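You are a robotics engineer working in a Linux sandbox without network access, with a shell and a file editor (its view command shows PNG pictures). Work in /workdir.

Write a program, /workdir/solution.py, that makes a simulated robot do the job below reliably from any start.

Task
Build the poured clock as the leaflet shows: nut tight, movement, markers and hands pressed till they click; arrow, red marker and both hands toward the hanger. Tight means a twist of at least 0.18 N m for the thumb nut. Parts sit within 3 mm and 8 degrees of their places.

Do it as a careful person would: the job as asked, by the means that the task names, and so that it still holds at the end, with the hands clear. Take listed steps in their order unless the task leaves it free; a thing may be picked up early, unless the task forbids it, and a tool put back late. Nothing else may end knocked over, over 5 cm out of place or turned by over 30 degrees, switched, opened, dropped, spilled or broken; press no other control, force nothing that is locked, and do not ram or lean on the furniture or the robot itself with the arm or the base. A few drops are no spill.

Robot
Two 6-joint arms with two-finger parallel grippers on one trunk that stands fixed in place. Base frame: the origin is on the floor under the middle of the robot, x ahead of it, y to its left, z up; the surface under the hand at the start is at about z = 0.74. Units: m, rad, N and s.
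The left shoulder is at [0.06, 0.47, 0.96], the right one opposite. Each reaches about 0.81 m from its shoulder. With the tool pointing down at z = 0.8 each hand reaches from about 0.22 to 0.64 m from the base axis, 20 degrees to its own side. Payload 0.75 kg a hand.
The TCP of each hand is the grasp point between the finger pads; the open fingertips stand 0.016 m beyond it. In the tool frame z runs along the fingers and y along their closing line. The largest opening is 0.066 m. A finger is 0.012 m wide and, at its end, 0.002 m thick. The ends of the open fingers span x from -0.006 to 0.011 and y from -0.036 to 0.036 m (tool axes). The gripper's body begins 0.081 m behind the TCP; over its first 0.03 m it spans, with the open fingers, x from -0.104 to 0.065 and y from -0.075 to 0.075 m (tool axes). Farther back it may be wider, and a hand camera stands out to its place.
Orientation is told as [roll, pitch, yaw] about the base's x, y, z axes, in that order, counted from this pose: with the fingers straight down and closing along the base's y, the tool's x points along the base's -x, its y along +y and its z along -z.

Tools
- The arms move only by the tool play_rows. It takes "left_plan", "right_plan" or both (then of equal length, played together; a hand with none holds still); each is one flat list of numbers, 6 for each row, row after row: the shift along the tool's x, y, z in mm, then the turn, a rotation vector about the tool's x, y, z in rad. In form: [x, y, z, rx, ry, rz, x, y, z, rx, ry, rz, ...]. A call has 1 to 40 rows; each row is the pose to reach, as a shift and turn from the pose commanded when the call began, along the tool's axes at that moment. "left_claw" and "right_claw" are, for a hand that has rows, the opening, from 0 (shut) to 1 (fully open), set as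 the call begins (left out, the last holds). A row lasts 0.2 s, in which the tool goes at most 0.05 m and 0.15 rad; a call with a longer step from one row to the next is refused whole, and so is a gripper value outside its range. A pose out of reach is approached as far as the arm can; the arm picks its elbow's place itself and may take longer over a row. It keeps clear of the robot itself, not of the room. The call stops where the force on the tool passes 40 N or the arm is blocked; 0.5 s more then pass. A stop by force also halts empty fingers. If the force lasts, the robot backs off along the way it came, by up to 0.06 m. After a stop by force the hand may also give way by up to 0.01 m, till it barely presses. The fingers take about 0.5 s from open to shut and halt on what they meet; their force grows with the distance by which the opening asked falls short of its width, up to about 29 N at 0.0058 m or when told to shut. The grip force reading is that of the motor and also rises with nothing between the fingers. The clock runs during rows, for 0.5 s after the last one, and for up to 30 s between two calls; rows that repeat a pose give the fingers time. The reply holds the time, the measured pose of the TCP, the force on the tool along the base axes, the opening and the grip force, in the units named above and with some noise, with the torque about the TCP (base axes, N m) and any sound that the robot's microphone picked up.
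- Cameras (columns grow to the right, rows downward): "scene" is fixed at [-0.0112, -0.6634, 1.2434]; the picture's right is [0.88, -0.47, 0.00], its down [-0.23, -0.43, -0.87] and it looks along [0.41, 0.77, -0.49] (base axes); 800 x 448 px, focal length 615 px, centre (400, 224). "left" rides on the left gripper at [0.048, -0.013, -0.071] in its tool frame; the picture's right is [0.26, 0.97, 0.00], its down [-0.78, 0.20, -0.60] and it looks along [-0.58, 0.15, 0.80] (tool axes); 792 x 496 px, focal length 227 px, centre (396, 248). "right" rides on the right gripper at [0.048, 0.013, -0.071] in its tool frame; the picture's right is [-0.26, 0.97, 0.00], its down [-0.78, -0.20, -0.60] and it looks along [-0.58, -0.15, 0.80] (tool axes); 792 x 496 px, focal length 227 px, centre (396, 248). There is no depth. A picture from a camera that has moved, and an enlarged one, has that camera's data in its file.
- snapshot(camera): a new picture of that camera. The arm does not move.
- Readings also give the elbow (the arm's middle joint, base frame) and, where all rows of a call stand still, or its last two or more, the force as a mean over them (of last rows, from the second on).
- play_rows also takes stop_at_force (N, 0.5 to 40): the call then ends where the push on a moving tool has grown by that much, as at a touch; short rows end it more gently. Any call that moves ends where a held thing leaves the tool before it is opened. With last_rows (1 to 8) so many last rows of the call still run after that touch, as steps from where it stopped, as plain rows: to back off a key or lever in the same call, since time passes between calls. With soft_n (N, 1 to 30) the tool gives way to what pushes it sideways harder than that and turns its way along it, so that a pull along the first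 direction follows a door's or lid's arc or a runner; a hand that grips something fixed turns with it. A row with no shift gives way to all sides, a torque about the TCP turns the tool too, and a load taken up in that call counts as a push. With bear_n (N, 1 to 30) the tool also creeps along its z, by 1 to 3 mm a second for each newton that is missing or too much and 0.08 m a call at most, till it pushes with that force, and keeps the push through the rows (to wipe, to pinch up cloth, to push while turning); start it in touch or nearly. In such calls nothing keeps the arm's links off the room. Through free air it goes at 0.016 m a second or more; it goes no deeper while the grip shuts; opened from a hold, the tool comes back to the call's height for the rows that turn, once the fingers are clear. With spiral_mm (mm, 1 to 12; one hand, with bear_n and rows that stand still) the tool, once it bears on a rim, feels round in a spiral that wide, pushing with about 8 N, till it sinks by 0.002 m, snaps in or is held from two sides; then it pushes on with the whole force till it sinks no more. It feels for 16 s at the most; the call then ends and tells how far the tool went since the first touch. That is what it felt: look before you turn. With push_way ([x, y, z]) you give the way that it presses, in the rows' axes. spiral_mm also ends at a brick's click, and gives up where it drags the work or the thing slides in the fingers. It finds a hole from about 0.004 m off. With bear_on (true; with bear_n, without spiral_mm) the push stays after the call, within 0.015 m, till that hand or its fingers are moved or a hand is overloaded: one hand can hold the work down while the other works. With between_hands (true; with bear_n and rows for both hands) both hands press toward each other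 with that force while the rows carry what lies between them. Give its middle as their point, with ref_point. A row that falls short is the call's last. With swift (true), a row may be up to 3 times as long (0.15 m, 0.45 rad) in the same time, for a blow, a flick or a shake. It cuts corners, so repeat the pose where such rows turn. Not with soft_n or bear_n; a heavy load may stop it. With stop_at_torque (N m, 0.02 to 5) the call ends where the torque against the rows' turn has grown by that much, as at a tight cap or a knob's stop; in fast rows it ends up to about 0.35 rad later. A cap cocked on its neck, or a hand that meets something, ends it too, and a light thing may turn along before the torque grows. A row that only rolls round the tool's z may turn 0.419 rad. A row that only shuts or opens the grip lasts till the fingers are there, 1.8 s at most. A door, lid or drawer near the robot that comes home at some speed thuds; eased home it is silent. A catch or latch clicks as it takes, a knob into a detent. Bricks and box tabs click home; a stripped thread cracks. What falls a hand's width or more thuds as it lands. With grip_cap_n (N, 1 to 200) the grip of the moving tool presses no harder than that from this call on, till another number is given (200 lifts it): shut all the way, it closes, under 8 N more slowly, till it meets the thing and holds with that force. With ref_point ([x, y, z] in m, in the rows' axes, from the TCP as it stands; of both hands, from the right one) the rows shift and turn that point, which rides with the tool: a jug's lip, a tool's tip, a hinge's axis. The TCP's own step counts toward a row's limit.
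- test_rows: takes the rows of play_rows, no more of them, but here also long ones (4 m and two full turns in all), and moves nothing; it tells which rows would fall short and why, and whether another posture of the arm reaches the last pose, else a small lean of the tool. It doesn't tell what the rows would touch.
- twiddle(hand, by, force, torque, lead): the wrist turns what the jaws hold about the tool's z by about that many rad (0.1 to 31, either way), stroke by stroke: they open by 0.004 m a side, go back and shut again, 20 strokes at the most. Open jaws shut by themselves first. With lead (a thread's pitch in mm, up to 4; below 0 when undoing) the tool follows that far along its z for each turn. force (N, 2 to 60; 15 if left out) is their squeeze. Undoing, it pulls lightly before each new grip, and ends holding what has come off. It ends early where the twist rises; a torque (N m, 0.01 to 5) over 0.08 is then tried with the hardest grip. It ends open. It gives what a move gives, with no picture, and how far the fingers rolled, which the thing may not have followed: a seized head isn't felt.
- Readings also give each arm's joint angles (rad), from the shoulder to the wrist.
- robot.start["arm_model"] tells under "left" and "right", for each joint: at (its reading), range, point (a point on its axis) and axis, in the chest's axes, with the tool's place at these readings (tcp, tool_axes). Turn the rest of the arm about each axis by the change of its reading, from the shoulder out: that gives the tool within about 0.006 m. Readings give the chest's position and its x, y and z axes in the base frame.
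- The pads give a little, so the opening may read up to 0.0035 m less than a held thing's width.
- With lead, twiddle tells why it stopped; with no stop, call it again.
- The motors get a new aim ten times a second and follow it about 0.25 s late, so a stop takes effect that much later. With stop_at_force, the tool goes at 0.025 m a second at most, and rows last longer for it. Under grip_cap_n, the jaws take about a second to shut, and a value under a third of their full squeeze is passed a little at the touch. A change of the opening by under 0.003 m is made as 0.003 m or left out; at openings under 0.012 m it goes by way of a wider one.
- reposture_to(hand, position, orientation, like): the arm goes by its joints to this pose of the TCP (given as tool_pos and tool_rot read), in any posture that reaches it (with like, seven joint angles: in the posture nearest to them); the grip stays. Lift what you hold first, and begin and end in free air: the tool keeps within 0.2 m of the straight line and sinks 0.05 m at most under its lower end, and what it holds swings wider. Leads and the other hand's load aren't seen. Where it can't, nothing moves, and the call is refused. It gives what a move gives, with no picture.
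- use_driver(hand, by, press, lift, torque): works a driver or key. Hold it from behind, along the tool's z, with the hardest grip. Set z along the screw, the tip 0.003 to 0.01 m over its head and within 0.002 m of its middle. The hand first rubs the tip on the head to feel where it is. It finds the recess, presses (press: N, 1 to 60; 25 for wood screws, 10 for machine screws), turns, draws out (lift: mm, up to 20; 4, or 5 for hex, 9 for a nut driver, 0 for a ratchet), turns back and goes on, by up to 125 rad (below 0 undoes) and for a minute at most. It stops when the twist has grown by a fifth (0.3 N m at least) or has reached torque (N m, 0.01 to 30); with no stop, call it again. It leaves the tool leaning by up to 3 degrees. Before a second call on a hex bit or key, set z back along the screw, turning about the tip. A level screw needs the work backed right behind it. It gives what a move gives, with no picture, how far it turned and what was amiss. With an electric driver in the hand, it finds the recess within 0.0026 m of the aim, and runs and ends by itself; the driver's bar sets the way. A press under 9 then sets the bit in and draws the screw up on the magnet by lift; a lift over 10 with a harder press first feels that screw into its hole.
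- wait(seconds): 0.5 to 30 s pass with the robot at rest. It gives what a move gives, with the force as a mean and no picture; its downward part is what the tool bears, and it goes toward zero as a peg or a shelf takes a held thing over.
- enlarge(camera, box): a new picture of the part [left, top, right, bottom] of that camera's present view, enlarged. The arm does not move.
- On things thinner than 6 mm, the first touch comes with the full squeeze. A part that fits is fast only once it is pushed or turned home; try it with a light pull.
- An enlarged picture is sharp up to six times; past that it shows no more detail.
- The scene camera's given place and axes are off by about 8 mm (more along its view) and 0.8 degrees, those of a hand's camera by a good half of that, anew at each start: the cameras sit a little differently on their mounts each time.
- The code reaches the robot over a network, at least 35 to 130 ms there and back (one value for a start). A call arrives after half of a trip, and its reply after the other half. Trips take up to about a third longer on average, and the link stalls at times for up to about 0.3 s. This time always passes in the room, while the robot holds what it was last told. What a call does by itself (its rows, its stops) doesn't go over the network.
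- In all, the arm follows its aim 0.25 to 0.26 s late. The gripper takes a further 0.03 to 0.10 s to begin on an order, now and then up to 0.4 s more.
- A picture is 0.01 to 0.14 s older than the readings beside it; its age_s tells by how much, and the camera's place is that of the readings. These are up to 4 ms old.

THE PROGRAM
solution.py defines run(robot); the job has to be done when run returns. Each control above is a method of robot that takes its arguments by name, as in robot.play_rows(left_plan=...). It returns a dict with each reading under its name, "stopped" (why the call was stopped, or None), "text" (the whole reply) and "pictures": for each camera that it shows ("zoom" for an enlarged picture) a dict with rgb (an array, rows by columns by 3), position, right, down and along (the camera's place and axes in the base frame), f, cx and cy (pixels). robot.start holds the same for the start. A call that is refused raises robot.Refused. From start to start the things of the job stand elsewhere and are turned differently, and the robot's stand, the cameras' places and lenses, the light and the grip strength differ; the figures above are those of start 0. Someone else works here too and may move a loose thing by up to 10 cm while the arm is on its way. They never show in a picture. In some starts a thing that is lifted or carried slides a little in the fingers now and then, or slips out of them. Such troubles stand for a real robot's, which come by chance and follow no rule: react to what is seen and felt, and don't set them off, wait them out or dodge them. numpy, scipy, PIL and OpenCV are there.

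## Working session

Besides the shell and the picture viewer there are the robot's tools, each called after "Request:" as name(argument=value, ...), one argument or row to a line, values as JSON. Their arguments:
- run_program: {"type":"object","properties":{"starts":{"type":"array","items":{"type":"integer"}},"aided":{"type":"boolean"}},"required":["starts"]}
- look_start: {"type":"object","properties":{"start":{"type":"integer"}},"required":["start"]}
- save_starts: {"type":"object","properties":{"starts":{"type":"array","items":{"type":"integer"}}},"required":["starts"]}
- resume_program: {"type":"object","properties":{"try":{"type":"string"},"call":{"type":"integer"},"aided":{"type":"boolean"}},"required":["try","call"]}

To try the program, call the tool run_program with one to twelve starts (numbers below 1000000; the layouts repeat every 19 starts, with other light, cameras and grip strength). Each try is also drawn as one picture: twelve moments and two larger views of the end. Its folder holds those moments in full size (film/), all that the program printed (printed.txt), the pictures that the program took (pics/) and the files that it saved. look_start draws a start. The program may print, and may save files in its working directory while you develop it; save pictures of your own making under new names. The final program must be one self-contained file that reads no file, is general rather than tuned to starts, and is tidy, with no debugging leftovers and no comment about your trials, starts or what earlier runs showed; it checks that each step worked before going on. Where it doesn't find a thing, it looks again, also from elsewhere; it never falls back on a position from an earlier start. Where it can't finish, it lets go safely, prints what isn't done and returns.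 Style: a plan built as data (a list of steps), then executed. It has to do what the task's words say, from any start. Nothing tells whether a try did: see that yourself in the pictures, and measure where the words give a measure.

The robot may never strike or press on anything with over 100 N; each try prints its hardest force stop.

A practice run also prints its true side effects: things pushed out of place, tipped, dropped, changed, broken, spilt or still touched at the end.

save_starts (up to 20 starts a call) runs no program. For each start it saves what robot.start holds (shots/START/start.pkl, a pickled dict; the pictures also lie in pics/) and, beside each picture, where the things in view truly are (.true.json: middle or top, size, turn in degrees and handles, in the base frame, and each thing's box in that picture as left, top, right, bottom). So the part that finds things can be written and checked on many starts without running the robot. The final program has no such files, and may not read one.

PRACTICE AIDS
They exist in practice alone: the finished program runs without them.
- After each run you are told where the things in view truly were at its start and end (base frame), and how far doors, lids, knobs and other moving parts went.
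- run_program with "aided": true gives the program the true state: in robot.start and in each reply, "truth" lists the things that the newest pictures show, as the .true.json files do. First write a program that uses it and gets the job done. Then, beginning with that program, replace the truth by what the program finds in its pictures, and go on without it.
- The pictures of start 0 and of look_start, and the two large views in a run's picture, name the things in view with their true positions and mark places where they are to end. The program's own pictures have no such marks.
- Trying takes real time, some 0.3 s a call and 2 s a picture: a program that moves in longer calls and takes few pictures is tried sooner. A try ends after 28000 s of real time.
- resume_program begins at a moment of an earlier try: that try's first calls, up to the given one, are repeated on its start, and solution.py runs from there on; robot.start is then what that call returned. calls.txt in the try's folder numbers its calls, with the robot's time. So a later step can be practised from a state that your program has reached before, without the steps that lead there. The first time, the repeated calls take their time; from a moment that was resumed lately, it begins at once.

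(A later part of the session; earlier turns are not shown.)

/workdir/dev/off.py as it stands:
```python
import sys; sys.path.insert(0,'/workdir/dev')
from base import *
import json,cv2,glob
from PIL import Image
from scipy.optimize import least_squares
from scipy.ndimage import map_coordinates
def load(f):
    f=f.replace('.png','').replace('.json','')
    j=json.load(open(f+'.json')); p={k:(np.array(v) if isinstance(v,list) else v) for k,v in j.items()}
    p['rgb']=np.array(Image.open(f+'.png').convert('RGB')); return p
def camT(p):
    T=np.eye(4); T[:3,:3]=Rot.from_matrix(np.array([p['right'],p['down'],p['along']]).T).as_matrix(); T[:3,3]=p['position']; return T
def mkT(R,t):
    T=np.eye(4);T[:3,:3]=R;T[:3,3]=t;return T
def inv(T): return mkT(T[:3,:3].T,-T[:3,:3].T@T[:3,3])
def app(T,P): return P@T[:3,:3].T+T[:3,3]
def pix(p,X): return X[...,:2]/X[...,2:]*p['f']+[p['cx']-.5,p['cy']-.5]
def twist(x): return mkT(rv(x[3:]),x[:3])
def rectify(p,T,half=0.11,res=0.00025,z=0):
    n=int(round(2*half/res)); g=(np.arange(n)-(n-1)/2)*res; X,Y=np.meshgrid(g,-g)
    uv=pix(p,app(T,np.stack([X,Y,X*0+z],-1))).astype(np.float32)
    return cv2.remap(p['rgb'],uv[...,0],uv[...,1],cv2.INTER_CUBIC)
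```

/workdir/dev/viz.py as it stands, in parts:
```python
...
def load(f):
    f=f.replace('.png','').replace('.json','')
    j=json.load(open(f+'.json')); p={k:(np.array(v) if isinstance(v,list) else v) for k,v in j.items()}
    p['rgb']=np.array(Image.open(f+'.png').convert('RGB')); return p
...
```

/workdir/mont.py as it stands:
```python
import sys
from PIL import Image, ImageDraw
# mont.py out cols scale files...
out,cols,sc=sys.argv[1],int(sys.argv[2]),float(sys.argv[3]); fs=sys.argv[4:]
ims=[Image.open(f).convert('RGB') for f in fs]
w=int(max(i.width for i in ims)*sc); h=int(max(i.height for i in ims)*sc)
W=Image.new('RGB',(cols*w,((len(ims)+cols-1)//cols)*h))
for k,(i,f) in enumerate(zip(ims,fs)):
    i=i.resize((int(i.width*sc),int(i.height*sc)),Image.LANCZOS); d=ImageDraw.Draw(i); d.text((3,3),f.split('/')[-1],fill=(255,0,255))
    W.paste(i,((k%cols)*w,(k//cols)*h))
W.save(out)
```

View /workdir/start0/pics/000_scene.png

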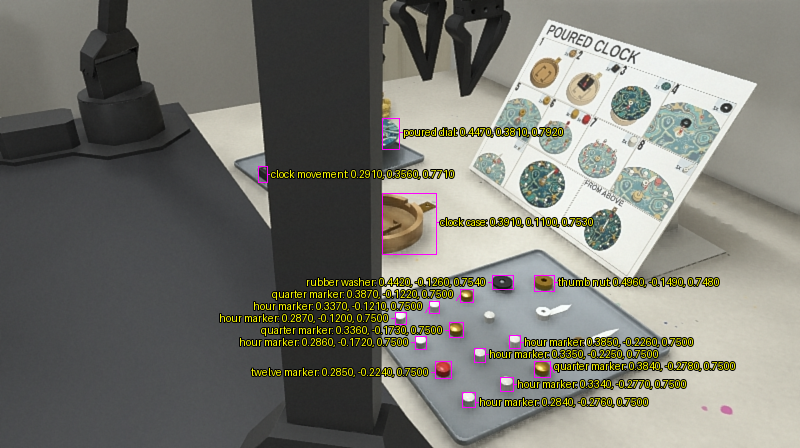

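View /workdir/start0/pics/000_left.png

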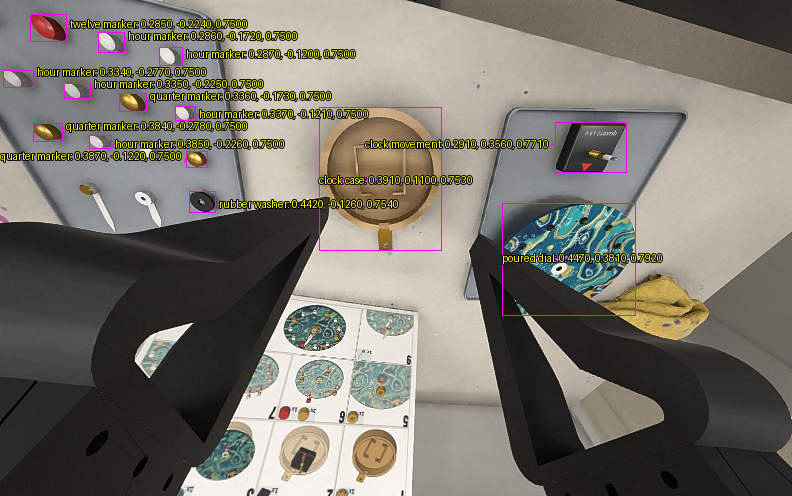

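View /workdir/start0/pics/000_right.png

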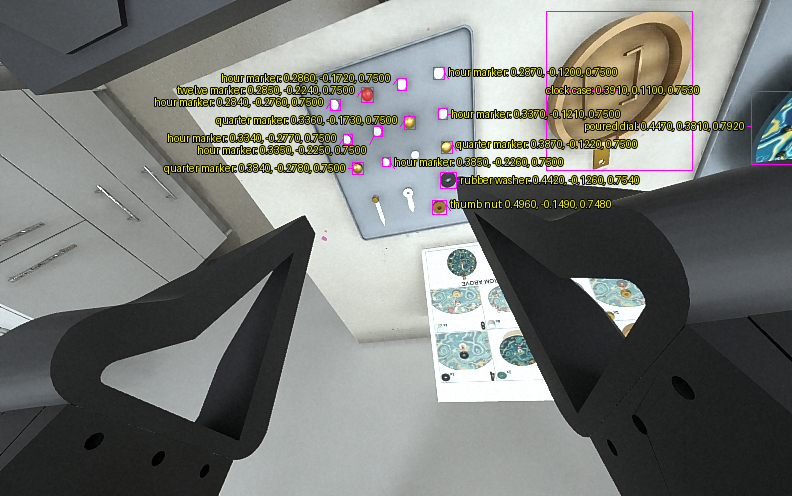

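```bash
cd /workdir && cat dev/base.py dev/e6.py dev/e2.py an3.py; for r in runs/00[3-9]*; do echo $r; ls $r/pics/*.png | xargs -n1 basename | tr '\n' ' '; echo; done
```

```text
import numpy as np, pickle, time, os
from scipy.spatial.transform import Rotation as Rot
R0=np.diag([-1.,1.,-1.])
def rpy(r): return Rot.from_euler('xyz',r).as_matrix()@R0
def Rz(a): return Rot.from_rotvec([0,0,a]).as_matrix()
def rv(v): return Rot.from_rotvec(v).as_matrix()
def logR(R): return Rot.from_matrix(R).as_rotvec()
np.set_printoptions(precision=4,suppress=True,linewidth=160)
class Bot:
    def __init__(s,robot):
        s.r=robot; s.last=robot.start; s.log=[]; s.n=0
        s.cmd={h:s.pose(h) for h in ('left','right')}
    def pose(s,h): return np.array(s.last[h+'_tool_pos']),rpy(s.last[h+'_tool_rot'])
    def call(s,name,**k):
        t=time.time()
        r=getattr(s.r,name)(**k); s.n+=1
        if 'left_tool_pos' in r: s.last=r
        s.log.append((name,k,{a:b for a,b in r.items() if a!='pictures'},{h:(s.cmd[h][0].copy(),s.cmd[h][1].copy()) for h in s.cmd}))
        s.dt=time.time()-t
        return r
    def save(s): pickle.dump(s.log,open('log.pkl','wb'))
    def rows(s,h,poses):
        p,R=s.cmd[h]; out=[]
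        for q,Q in poses: out+=list(R.T@(q-p)*1000)+list(logR(R.T@Q))
        return [float(x) for x in out]
    def path(s,h,way,v=0.04,w=0.13):
        p,R=s.cmd[h]; out=[]
        for q,Q in way:
            q=np.array(q,float); d=logR(R.T@Q)
            n=max(1,int(np.ceil(max(np.linalg.norm(q-p)/v,np.linalg.norm(d)/w))))
            out+=[(p+(q-p)*i/n,R@rv(d*i/n)) for i in range(1,n+1)]
            p,R=q,Q
        return out
    def play(s,h,poses,claw=None,**k):
        while poses:
            part,poses=poses[:40],poses[40:]
            kk=dict(k); kk[h+'_plan']=s.rows(h,part)
            if claw is not None: kk[h+'_claw']=claw
            s.cmd[h]=part[-1]
            r=s.call('play_rows',**kk)
            if r['stopped']: print('STOP',r['stopped']); break
        return r
    def go(s,h,p,R,v=0.04,hold=0,**k):
        ps=s.path(h,[(p,R)],v); return s.play(h,ps+[ps[-1]]*hold,**k)
    def err(s,h):
        p,R=s.pose(h); return (p-s.cmd[h][0])*1000,np.degrees(logR(R@s.cmd[h][1].T))
    def truth(s,name,r=None):
        return [t for t in (r or s.last).get('truth',[]) if t['name']==name]
def proj(pic,P):
    d=np.asarray(P)-pic['position']; z=d@pic['along']
    return np.stack([pic['cx']+pic['f']*(d@pic['right'])/z,pic['cy']+pic['f']*(d@pic['down'])/z],-1)
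JI=[0,1,3,4,5,6]
class Kin:
    def __init__(s,m,chest=(0,0,0.96)):
        s.at=np.array(m['at'])[JI]; s.pt=np.array(m['point'])[JI]+chest; ax=np.array(m['axis'])[JI]; s.ax=ax/np.linalg.norm(ax,axis=1)[:,None]
        s.rng=np.array(m['range'])[JI]; s.tcp=np.array(m['tcp'])+chest; s.R=Rot.from_matrix(np.array(m['tool_axes']).T).as_matrix()
    def fk(s,q,jac=False):
        R=np.eye(3); t=np.zeros(3); A=[];P=[]
        for a,p,d in zip(s.ax,s.pt,q-s.at):
            A.append(R@a);P.append(R@p+t)
            Q=rv(a*d); t=t+R@(p-Q@p); R=R@Q
        p=R@s.tcp+t
        if jac:
            A=np.array(A);P=np.array(P); return p,R@s.R,np.vstack([np.cross(A,p-P).T,A.T])
        return p,R@s.R
    def ik(s,p,R,q):
        q=q.copy()
        for i in range(50):
            a,B,J=s.fk(q,True); e=np.r_[p-a,logR(R@B.T)]
            if np.abs(e).max()<1e-7: break
            d=np.linalg.solve(J.T@J+1e-6*np.eye(6),J.T@e); q+=d*min(1,0.4/np.abs(d).max())
        return q
def run(robot):
    b=Bot(robot)
    for h in ('left','right'): b.cmd[h]=(b.cmd[h][0],R0.copy())
    def zoom(h,P,size):
        p=b.call('snapshot',camera=h)['pictures'][h]
        for Q,s in zip(P,size):
            u=proj(p,Q); b.call('enlarge',camera=h,box=[int(x) for x in (max(0,u[0]-s),max(0,u[1]-s*.625),min(792,u[0]+s),min(496,u[1]+s*.625))])
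    b.go('right',[0.40,-0.15,0.86],R0)
    b.go('right',[0.385,-0.15,0.80],rpy([0,-0.6,0])); zoom('right',[[0.40,-0.15,0.75]],[130])
    b.go('right',[0.455,-0.235,0.795],rpy([0,-0.6,0])); zoom('right',[[0.47,-0.235,0.75]],[130])
    b.go('right',[0.47,-0.14,0.795],rpy([0,-0.6,0])); zoom('right',[[0.47,-0.14,0.75]],[130])
    b.go('right',[0.48,-0.24,0.82],rpy([0,0,0]))
    b.go('right',[0.485,-0.265,0.795],rpy([0,-0.6,1.57])); zoom('right',[[0.475,-0.24,0.75]],[130])
    b.go('left',[0.29,0.25,0.9],rpy([0,0,1.57]))
    b.go('left',[0.29,0.28,0.79],rpy([0,-0.8,1.57])); zoom('left',[[0.291,0.356,0.77]],[80])
    b.go('left',[0.4,0.22,0.88],rpy([0,0,1.2]))
    b.go('left',[0.53,0.29,0.80],rpy([0,-0.9,1.57])); zoom('left',[[0.53,0.39,0.785]],[80])
    b.go('left',[0.4,0.2,0.88],rpy([0,0,0]))
    b.go('left',[0.42,0.115,0.80],rpy([0,-0.3,0])); zoom('left',[[0.43,0.12,0.755]],[130])
    b.save()
def run(robot):
    b=Bot(robot); K=Kin(robot.start['arm_model']['left'])
    def snap(): b.call('snapshot',camera='left')
    def q(): return np.array(b.last['left_joint angles'])[JI]
    c=np.array([0.447,0.381,0.9])
    b.go('left',c+[0.03,0,0.0],rpy([0,0,0])); snap()
    b.call('enlarge',camera='left',box=[230,20,570,290])
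    # hysteresis of each joint
    q0=K.ik(*b.cmd['left'],q())
    for j in range(6):
        for d in (0.04,0.0,-0.04,0.0):
            qq=q0.copy(); qq[j]+=d
            b.go('left',*K.fk(qq),v=0.01)
            print(j,d,(K.ik(*b.pose('left'),q())-qq)*1000,b.last['left_force'])
            if d==0: snap()
    for t in range(3):
        b.call('wait',seconds=2); print('wait',(K.ik(*b.pose('left'),q())-qq)*1000)
    for dp,r in [((0,0,-0.04),(0,0,0)),((0,0,0.05),(0,0,0)),((0,0,0),(0,0,0.8)),((0,0,0),(0,0,1.6)),((0,0,0),(0,0,2.4)),((0,0,0),(0,0,-0.8)),((0,0,0),(0,0,-1.6)),((0,0,0),(0,0,-2.4)),
        ((0,0,0),(0.5,0,0)),((0,0,0),(-0.5,0,0)),((0,0,0),(0,0.5,0)),((-0.05,0,0),(0,-0.5,0)),((-0.12,0,0),(0,0,0)),((0,-0.15,0.03),(0,0,0.6)),((-0.05,-0.25,0.05),(0,0,1.2))]:
        if r[2]==-0.8: b.go('left',c+dp,rpy([0,0,0.8]))
        b.go('left',c+dp,rpy(r)); snap()
    b.go('left',[0.33,0.22,0.9],rpy([0,0,0.9]))
    b.go('left',[0.33,0.22,0.80],rpy([0,-1.0,0.9])); snap()
    b.save()
import sys; sys.path.insert(0,'dev')
from off import *
p=load('runs/003_start0/pics/003_zoom')
D=mkT(Rz(np.radians(-81)),[0.447,0.381,0.793]); 
obj=np.array([[0,0,0]]+[[0.078*np.sin(k*np.pi/6),0.078*np.cos(k*np.pi/6),0] for k in (3,4,5,6,7,8,9,10,2,1)],float)
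pts=np.array([[414,348],[214,340],[227,236],[304,144],[427,111],[545,155],[613,252],[615,358],[568,444],[251,428],[320,486]],float)
K=np.array([[p['f'],0,p['cx']-.5],[0,p['f'],p['cy']-.5],[0,0,1]])
ok,r,t=cv2.solvePnP(obj,pts,K,None); T=mkT(rv(r.ravel()),t.ravel())
RES=0.0005;H=0.11;N=440
def gray(rgb):
    g=rgb.astype(np.float32)@np.float32([.6,.4,0]); return cv2.GaussianBlur(g,(0,0),1.0)-cv2.GaussianBlur(g,(0,0),5)
def w2(u): return np.c_[(u[:,0]-(N-1)/2)*RES,-(u[:,1]-(N-1)/2)*RES,0*u[:,0]]
ref=rectify(p,T,res=RES); G=gray(ref)
sift=cv2.SIFT_create(1500)
def feats(rgb): 
    k,d=sift.detectAndCompute((rgb@[.6,.4,0]).astype(np.uint8),None); return np.array([a.pt for a in k]),d
k0,d0=feats(ref)
def refine(p,T,P,uv):
    f=lambda x:(pix(p,app(T@twist(x),P))-uv).ravel()
    s=least_squares(f,np.zeros(6),loss='cauchy',f_scale=0.3,x_scale=[.001]*3+[.01]*3); return T@twist(s.x),s.fun.reshape(-1,2)
def track(p,T):
    k,d=feats(rectify(p,T,res=RES)); m=cv2.BFMatcher().knnMatch(d0,d,k=2); m=[a for a,b in m if a.distance<.8*b.distance]
    P=w2(k0[[a.queryIdx for a in m]]); uv=pix(p,app(T,w2(k[[a.trainIdx for a in m]]))); ok=np.linalg.norm(P,axis=1)<0.097; P,uv=P[ok],uv[ok]
    _,inl=cv2.findHomography(P[:,:2],uv,cv2.RANSAC,2.0); inl=inl.ravel()>0
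    T,_=refine(p,T,P[inl],uv[inl])
    for it in range(2):
        g=gray(rectify(p,T,res=RES)); A=[];B=[]
        for y in range(30,N-30,14):
            for x in range(30,N-30,14):
                if np.hypot(x-219.5,y-219.5)*RES>0.09: continue
                a=G[y-10:y+11,x-10:x+11]
                if a.std()<4: continue
                c=cv2.matchTemplate(g[y-14:y+15,x-14:x+15],a,cv2.TM_CCOEFF_NORMED); j,i=np.unravel_index(c.argmax(),c.shape)
                if c.max()<.85 or min(i,j)==0 or max(i,j)==8: continue
                Hh=np.array([[c[j,i+1]-2*c[j,i]+c[j,i-1],(c[j+1,i+1]+c[j-1,i-1]-c[j+1,i-1]-c[j-1,i+1])/4],[0,c[j+1,i]-2*c[j,i]+c[j-1,i]]]);Hh[1,0]=Hh[0,1]
                if np.linalg.eigvalsh(Hh).max()>-0.03: continue
                d=-np.linalg.solve(Hh,[(c[j,i+1]-c[j,i-1])/2,(c[j+1,i]-c[j-1,i])/2])
                A.append((x,y));B.append((x+i-4+d[0],y+j-4+d[1]))
        P=w2(np.array(A,float)); uv=pix(p,app(T,w2(np.array(B)))); T,e=refine(p,T,P,uv)
    return T,P,uv,e
out=[]
for f in sorted(glob.glob('runs/004_start0/pics/*left.png'))[1:-1]:
    q=load(f)
    try: T,P,uv,e=track(q,inv(camT(q))@D)
    except Exception as ex: print(f,ex); continue
    W=D@inv(T); C=camT(q)
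    print(f[-12:],len(P),np.round(np.median(np.abs(e)),2),np.round((W[:3,3]-q['position'])*1000,1),np.round(np.degrees(logR(W[:3,:3]@C[:3,:3].T)),2))
    out.append((f,T,P,uv,C))
pickle.dump(out,open('pics/tr4.pkl','wb'))
runs/003_start0
000_left.png 000_right.png 000_scene.png 002_left.png 003_zoom.png 005_left.png 006_zoom.png 008_left.png 009_zoom.png 012_left.png 014_right.png 015_zoom.png 
runs/004_start0
000_left.png 000_right.png 000_scene.png 002_left.png 003_zoom.png 006_left.png 010_left.png 013_left.png 016_left.png 020_left.png 023_left.png 026_left.png 030_left.png 033_left.png 036_left.png 040_left.png 043_left.png 049_left.png 051_left.png 054_left.png 056_left.png 058_left.png 062_left.png 065_left.png 067_left.png 070_left.png 072_left.png 074_left.png 077_left.png 079_left.png 081_left.png 083_left.png 087_left.png 
runs/005_start0
000_left.png 000_right.png 000_scene.png 004_left.png 005_zoom.png 008_left.png 009_zoom.png 011_left.png 012_zoom.png 014_left.png 015_zoom.png 019_right.png 020_scene.png 022_right.png 024_right.png 
runs/006_start0
000_left.png 000_right.png 000_scene.png 
runs/007_start0
000_left.png 000_right.png 000_scene.png 
runs/008_start0
000_left.png 000_right.png 000_scene.png 
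runs/009_start0
000_left.png 000_right.png 000_scene.png 003_right.png 004_zoom.png 006_right.png 007_zoom.png 010_right.png 011_zoom.png 014_right.png 015_zoom.png 019_left.png 020_zoom.png 024_left.png 025_zoom.png 028_left.png 029_zoom.png 
```

```bash
cd /workdir && python3 mont.py pics/m.png 2 1.0 runs/009_start0/pics/0{04,07,11,15,20,25,29}_zoom.png runs/009_start0/pics/028_left.png; python3 mont.py pics/m2.png 2 1.0 runs/003_start0/pics/0{03,06,09,15}_zoom.png runs/005_start0/pics/0{05,09,12,15}_zoom.png
```

```text
(no output)
```

View /workdir/pics/m.png

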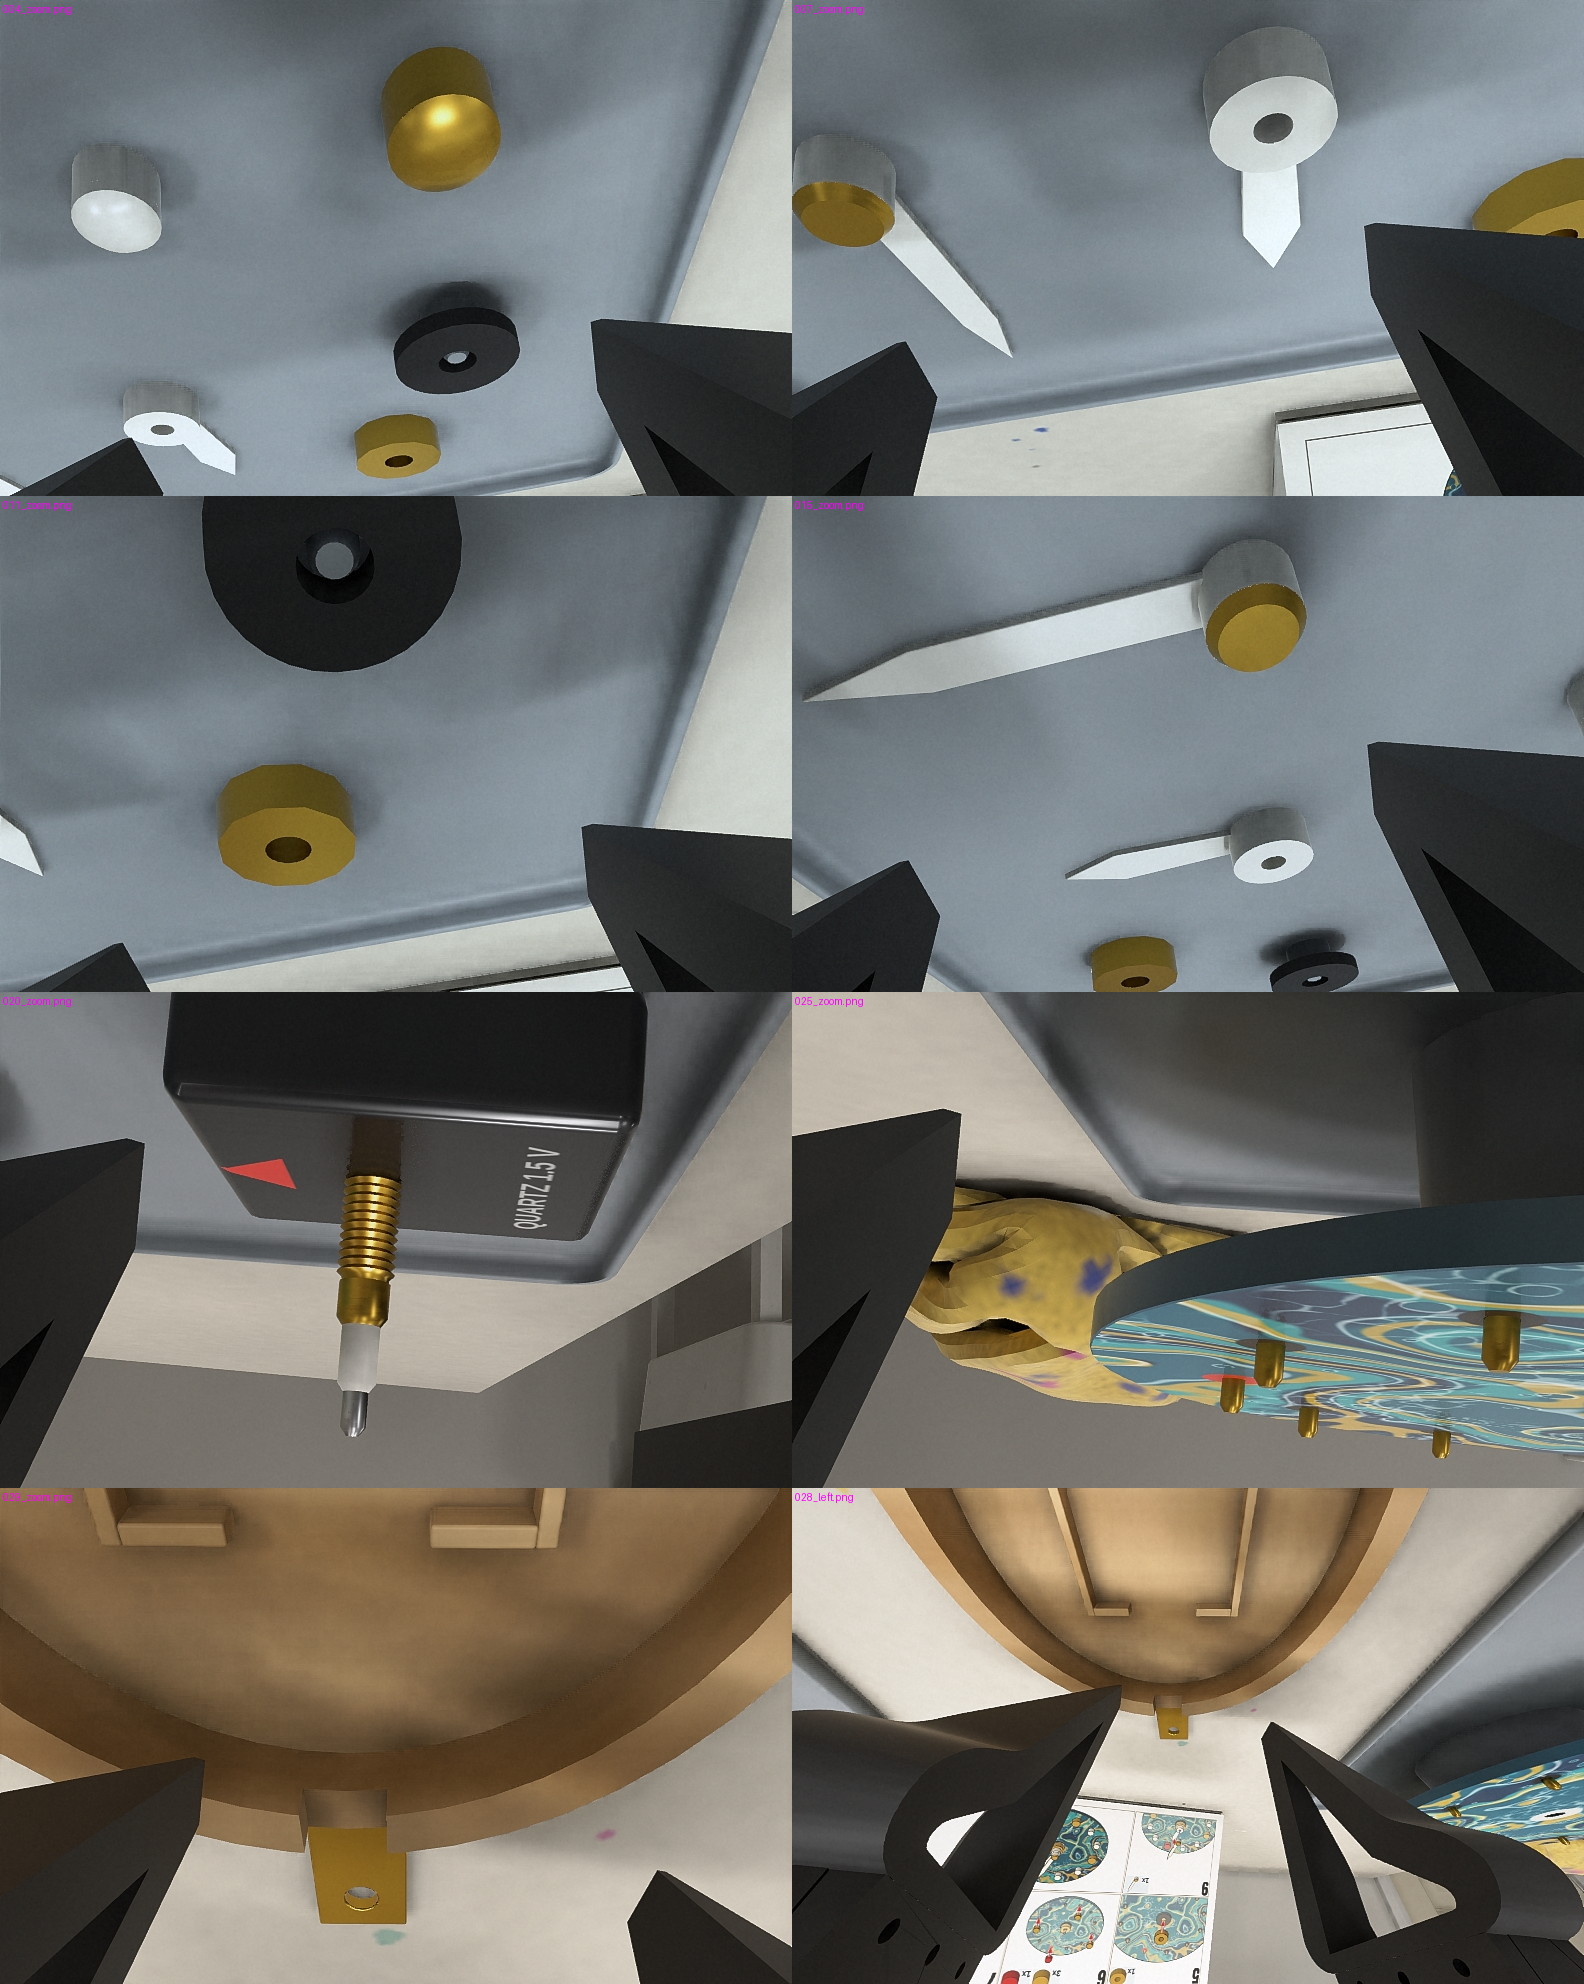

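View /workdir/pics/m2.png

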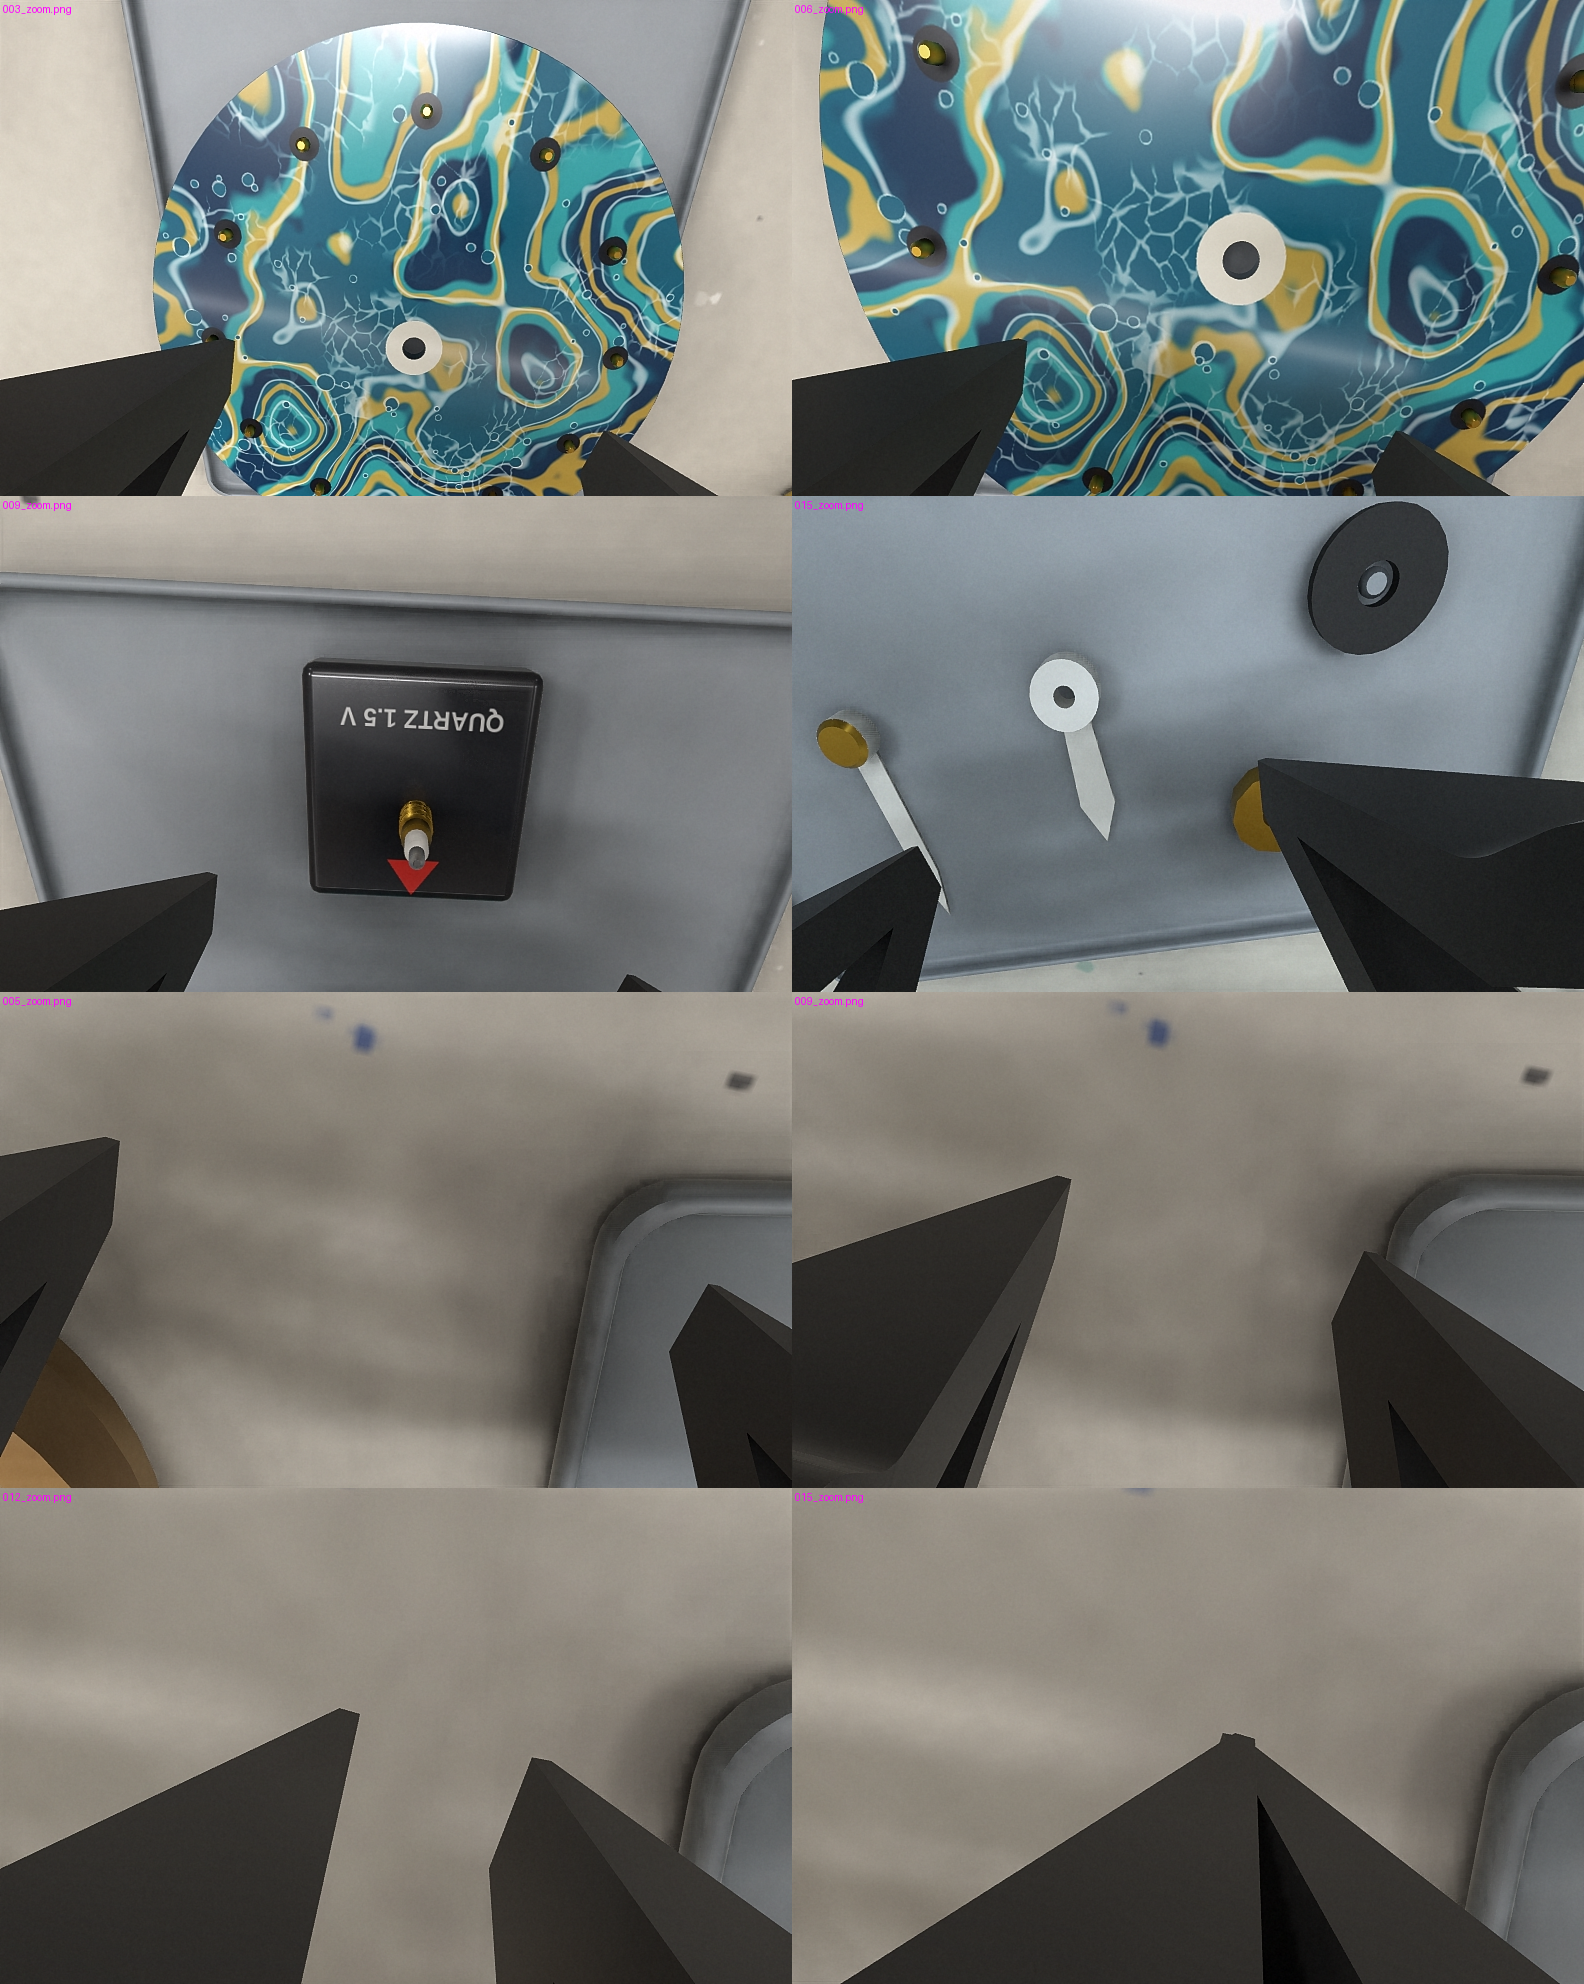

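```bash
cd /workdir && cat survey.py; cat > /tmp/s.py <<'E'
import json,glob,numpy as np
for n in range(19):
    T={}
    for f in glob.glob(f'shots/{n}/pics/*.true.json'):
        j=json.load(open(f)); j=j if isinstance(j,list) else j.get('things',j)
        for t in j:
            c=t.get('centre') or t.get('middle') or t.get('top')
            T[(t['name'],round(c[0],3),round(c[1],3))]=t
    L=np.array([.06,.47]);R=np.array([.06,-.47])
    g=lambda s:[np.array(k[1:]) for k in T if s in k[0]]
    c=g('case')[0]; m=np.array(g('marker')); d=g('dial')[0] if g('dial') else np.zeros(2)
    nut=g('nut'); w=g('washer')
    nr=np.linalg.norm
    yaw=[t['yaw'] for k,t in T.items() if 'case' in k[0]][0]
    print(n,'case',c,'hang %4d'%((yaw+90+180)%360-180),'L %.2f R %.2f'%(nr(c-L),nr(c-R)),'| dialL %.2f'%nr(d-L),'| mark x %.2f-%.2f y %.2f %.2f'%(m[:,0].min(),m[:,0].max(),m[:,1].min(),m[:,1].max()),'L %.2f-%.2f R %.2f-%.2f'%(nr(m-L,axis=1).min(),nr(m-L,axis=1).max(),nr(m-R,axis=1).min(),nr(m-R,axis=1).max()),'| nut',nut and (nut[0],round(nr(nut[0]-R),2)),'wash R',w and round(nr(w[0]-R),2), 'dial y',d[1])
E
python3 /tmp/s.py; python3 -c "
import json;print(json.load(open('/workdir/shots/0/pics/000_left.true.json')))" | cut -c1-1200
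```

```text
import json,pickle,numpy as np,glob
from PIL import Image
for s in range(19):
    th={}
    allt=[]
    for c in ('scene','left','right'):
        j=json.load(open(f'shots/{s}/pics/000_{c}.true.json'))
        for t in j['things']:
            key=(t['name'],tuple(t['centre']))
            th[key]=t
    st=pickle.load(open(f'shots/{s}/start.pkl','rb'))
    print('---',s,len(th),st['left_tool_pos'],st['right_tool_pos'],st['chest position'],st['pictures']['scene']['position'], st['pictures']['left']['f'], st['pictures']['right']['f'])
    for k,t in th.items():
        if 'marker' not in t['name'] or 'twelve' in t['name']: print('   ',t['name'],t['centre'],t['size'],t['yaw'],t['foot_top_z'])
for cam in ('scene','left','right'):
  for part,rg in enumerate((range(0,12),range(12,19))):
    W=Image.new('RGB',(3*600,4*376))
    for i,s in enumerate(rg):
        st=pickle.load(open(f'shots/{s}/start.pkl','rb'))
        im=Image.fromarray(st['pictures'][cam]['rgb']).resize((600,376))
        W.paste(im,((i%3)*600,(i//3)*376))
    W.save(f'pics/all_{cam}_{part}.png')
0 case [0.391 0.11 ] hang   12 L 0.49 R 0.67 | dialL 0.40 | mark x 0.28-0.39 y -0.28 -0.12 L 0.63-0.82 R 0.30-0.48 | nut (array([ 0.496, -0.149]), np.float64(0.54)) wash R 0.51 dial y 0.381
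1 case [0.443 0.038] hang  123 L 0.58 R 0.64 | dialL 0.46 | mark x 0.34-0.44 y -0.34 -0.18 L 0.71-0.89 R 0.31-0.47 | nut (array([ 0.727, -0.268]), np.float64(0.7)) wash R 0.52 dial y 0.299
2 case [0.499 0.133] hang  -68 L 0.55 R 0.75 | dialL 0.42 | mark x 0.35-0.45 y -0.24 -0.08 L 0.62-0.81 R 0.37-0.55 | nut (array([ 0.59 , -0.119]), np.float64(0.64)) wash R 0.59 dial y 0.463
3 case [0.371 0.112] hang -135 L 0.47 R 0.66 | dialL 0.42 | mark x 0.28-0.39 y -0.25 -0.10 L 0.61-0.79 R 0.31-0.50 | nut (array([ 0.615, -0.159]), np.float64(0.64)) wash R 0.53 dial y 0.413
4 case [0.438 0.118] hang  -76 L 0.52 R 0.70 | dialL 0.40 | mark x 0.28-0.39 y -0.23 -0.07 L 0.59-0.77 R 0.33-0.52 | nut (array([ 0.577, -0.1  ]), np.float64(0.64)) wash R 0.55 dial y 0.415
5 case [0.384 0.145] hang   36 L 0.46 R 0.70 | dialL 0.38 | mark x 0.29-0.39 y -0.24 -0.09 L 0.60-0.79 R 0.32-0.51 | nut (array([ 0.636, -0.156]), np.float64(0.66)) wash R 0.54 dial y 0.417
6 case [0.435 0.031] hang  143 L 0.58 R 0.63 | dialL 0.45 | mark x 0.33-0.44 y -0.37 -0.21 L 0.74-0.92 R 0.30-0.45 | nut (array([ 0.726, -0.256]), np.float64(0.7)) wash R 0.5 dial y 0.302
7 case [0.4   0.126] hang   36 L 0.48 R 0.69 | dialL 0.40 | mark x 0.29-0.39 y -0.24 -0.09 L 0.60-0.79 R 0.32-0.51 | nut (array([ 0.572, -0.064]), np.float64(0.65)) wash R 0.54 dial y 0.434
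8 case [0.464 0.209] hang   57 L 0.48 R 0.79 | dialL 0.38 | mark x 0.28-0.39 y -0.14 0.02 L 0.51-0.69 R 0.40-0.58 | nut (array([ 0.625, -0.067]), np.float64(0.69)) wash R 0.61 dial y 0.489
9 case [0.413 0.138] hang  -23 L 0.48 R 0.70 | dialL 0.41 | mark x 0.29-0.39 y -0.24 -0.09 L 0.60-0.79 R 0.32-0.51 | nut (array([ 0.671, -0.161]), np.float64(0.68)) wash R 0.54 dial y 0.422
10 case [0.494 0.026] hang  106 L 0.62 R 0.66 | dialL 0.48 | mark x 0.34-0.44 y -0.34 -0.19 L 0.71-0.90 R 0.31-0.48 | nut (array([ 0.72 , -0.243]), np.float64(0.7)) wash R 0.52 dial y 0.312
11 case [0.466 0.062] hang  172 L 0.58 R 0.67 | dialL 0.40 | mark x 0.28-0.40 y -0.27 -0.11 L 0.63-0.81 R 0.30-0.49 | nut (array([ 0.6 , -0.14]), np.float64(0.63)) wash R 0.52 dial y 0.442
12 case [0.343 0.195] hang  161 L 0.39 R 0.72 | dialL 0.39 | mark x 0.28-0.40 y -0.20 -0.03 L 0.56-0.74 R 0.37-0.55 | nut (array([ 0.531, -0.196]), np.float64(0.54)) wash R 0.58 dial y 0.474
13 case [ 0.377 -0.021] hang  -17 L 0.58 R 0.55 | dialL 0.43 | mark x 0.28-0.39 y -0.35 -0.20 L 0.70-0.88 R 0.26-0.42 | nut (array([ 0.567, -0.21 ]), np.float64(0.57)) wash R 0.47 dial y 0.319
14 case [0.437 0.128] hang   76 L 0.51 R 0.71 | dialL 0.45 | mark x 0.34-0.44 y -0.22 -0.06 L 0.60-0.79 R 0.38-0.56 | nut (array([ 0.583, -0.077]), np.float64(0.65)) wash R 0.6 dial y 0.392
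15 case [0.398 0.116] hang  115 L 0.49 R 0.68 | dialL 0.41 | mark x 0.29-0.40 y -0.24 -0.08 L 0.60-0.78 R 0.33-0.51 | nut (array([ 0.505, -0.111]), np.float64(0.57)) wash R 0.55 dial y 0.39
16 case [0.393 0.017] hang    7 L 0.56 R 0.59 | dialL 0.42 | mark x 0.29-0.39 y -0.29 -0.14 L 0.65-0.83 R 0.29-0.47 | nut (array([ 0.575, -0.115]), np.float64(0.63)) wash R 0.51 dial y 0.374
17 case [0.451 0.099] hang  -18 L 0.54 R 0.69 | dialL 0.43 | mark x 0.33-0.44 y -0.28 -0.12 L 0.65-0.84 R 0.33-0.51 | nut (array([ 0.644, -0.147]), np.float64(0.67)) wash R 0.55 dial y 0.342
18 case [0.418 0.173] hang  149 L 0.47 R 0.74 | dialL 0.45 | mark x 0.33-0.43 y -0.24 -0.08 L 0.62-0.80 R 0.36-0.54 | nut (array([ 0.547, -0.071]), np.float64(0.63)) wash R 0.58 dial y 0.481
{'time_s': 0.0, 'things': [{'name': 'clock case', 'centre': [0.391, 0.11, 0.753], 'size': [0.15, 0.197, 0.026], 'yaw': -78.0, 'tilt': 0, 'foot_top_z': [0.74, 0.766], 'box': [319, 107, 441, 250]}, {'name': 'poured dial', 'centre': [0.447, 0.381, 0.792], 'size': [0.2, 0.2, 0.017], 'yaw': -81.0, 'tilt': 0, 'foot_top_z': [0.784, 0.801], 'box': [502, 203, 635, 315]}, {'name': 'rubber washer', 'centre': [0.442, -0.126, 0.754], 'size': [0.028, 0.028, 0.004], 'yaw': 89.0, 'tilt': 0, 'foot_top_z': [0.752, 0.756], 'box': [189, 191, 215, 212]}, {'name': 'clock movement', 'centre': [0.291, 0.356, 0.771], 'size': [0.056, 0.056, 0.054], 'yaw': -81.0, 'tilt': 0, 'foot_top_z': [0.744, 0.797], 'box': [555, 122, 626, 172]}, {'name': 'thumb nut', 'centre': [0.496, -0.149, 0.748], 'size': [0.026, 0.026, 0.009], 'yaw': -31.0, 'tilt': 0, 'foot_top_z': [0.744, 0.753]}, {'name': 'twelve marker', 'centre': [0.285, -0.224, 0.75], 'size': [0.017, 0.017, 0.011], 'yaw': 89.0, 'tilt': 0, 'foot_top_z': [0.744, 0.755], 'box': [30, 14, 66, 41]}, {'name':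 'hour marker', 'centre': [0.334, -0.277, 0.75], 'size': [0.013, 0.013, 0.011], 'yaw': 89.0, 'tilt': 0, 'foot_top_z': [0.744, 0.755], 'box': [3, 70, 33, 87]}, {'na
```

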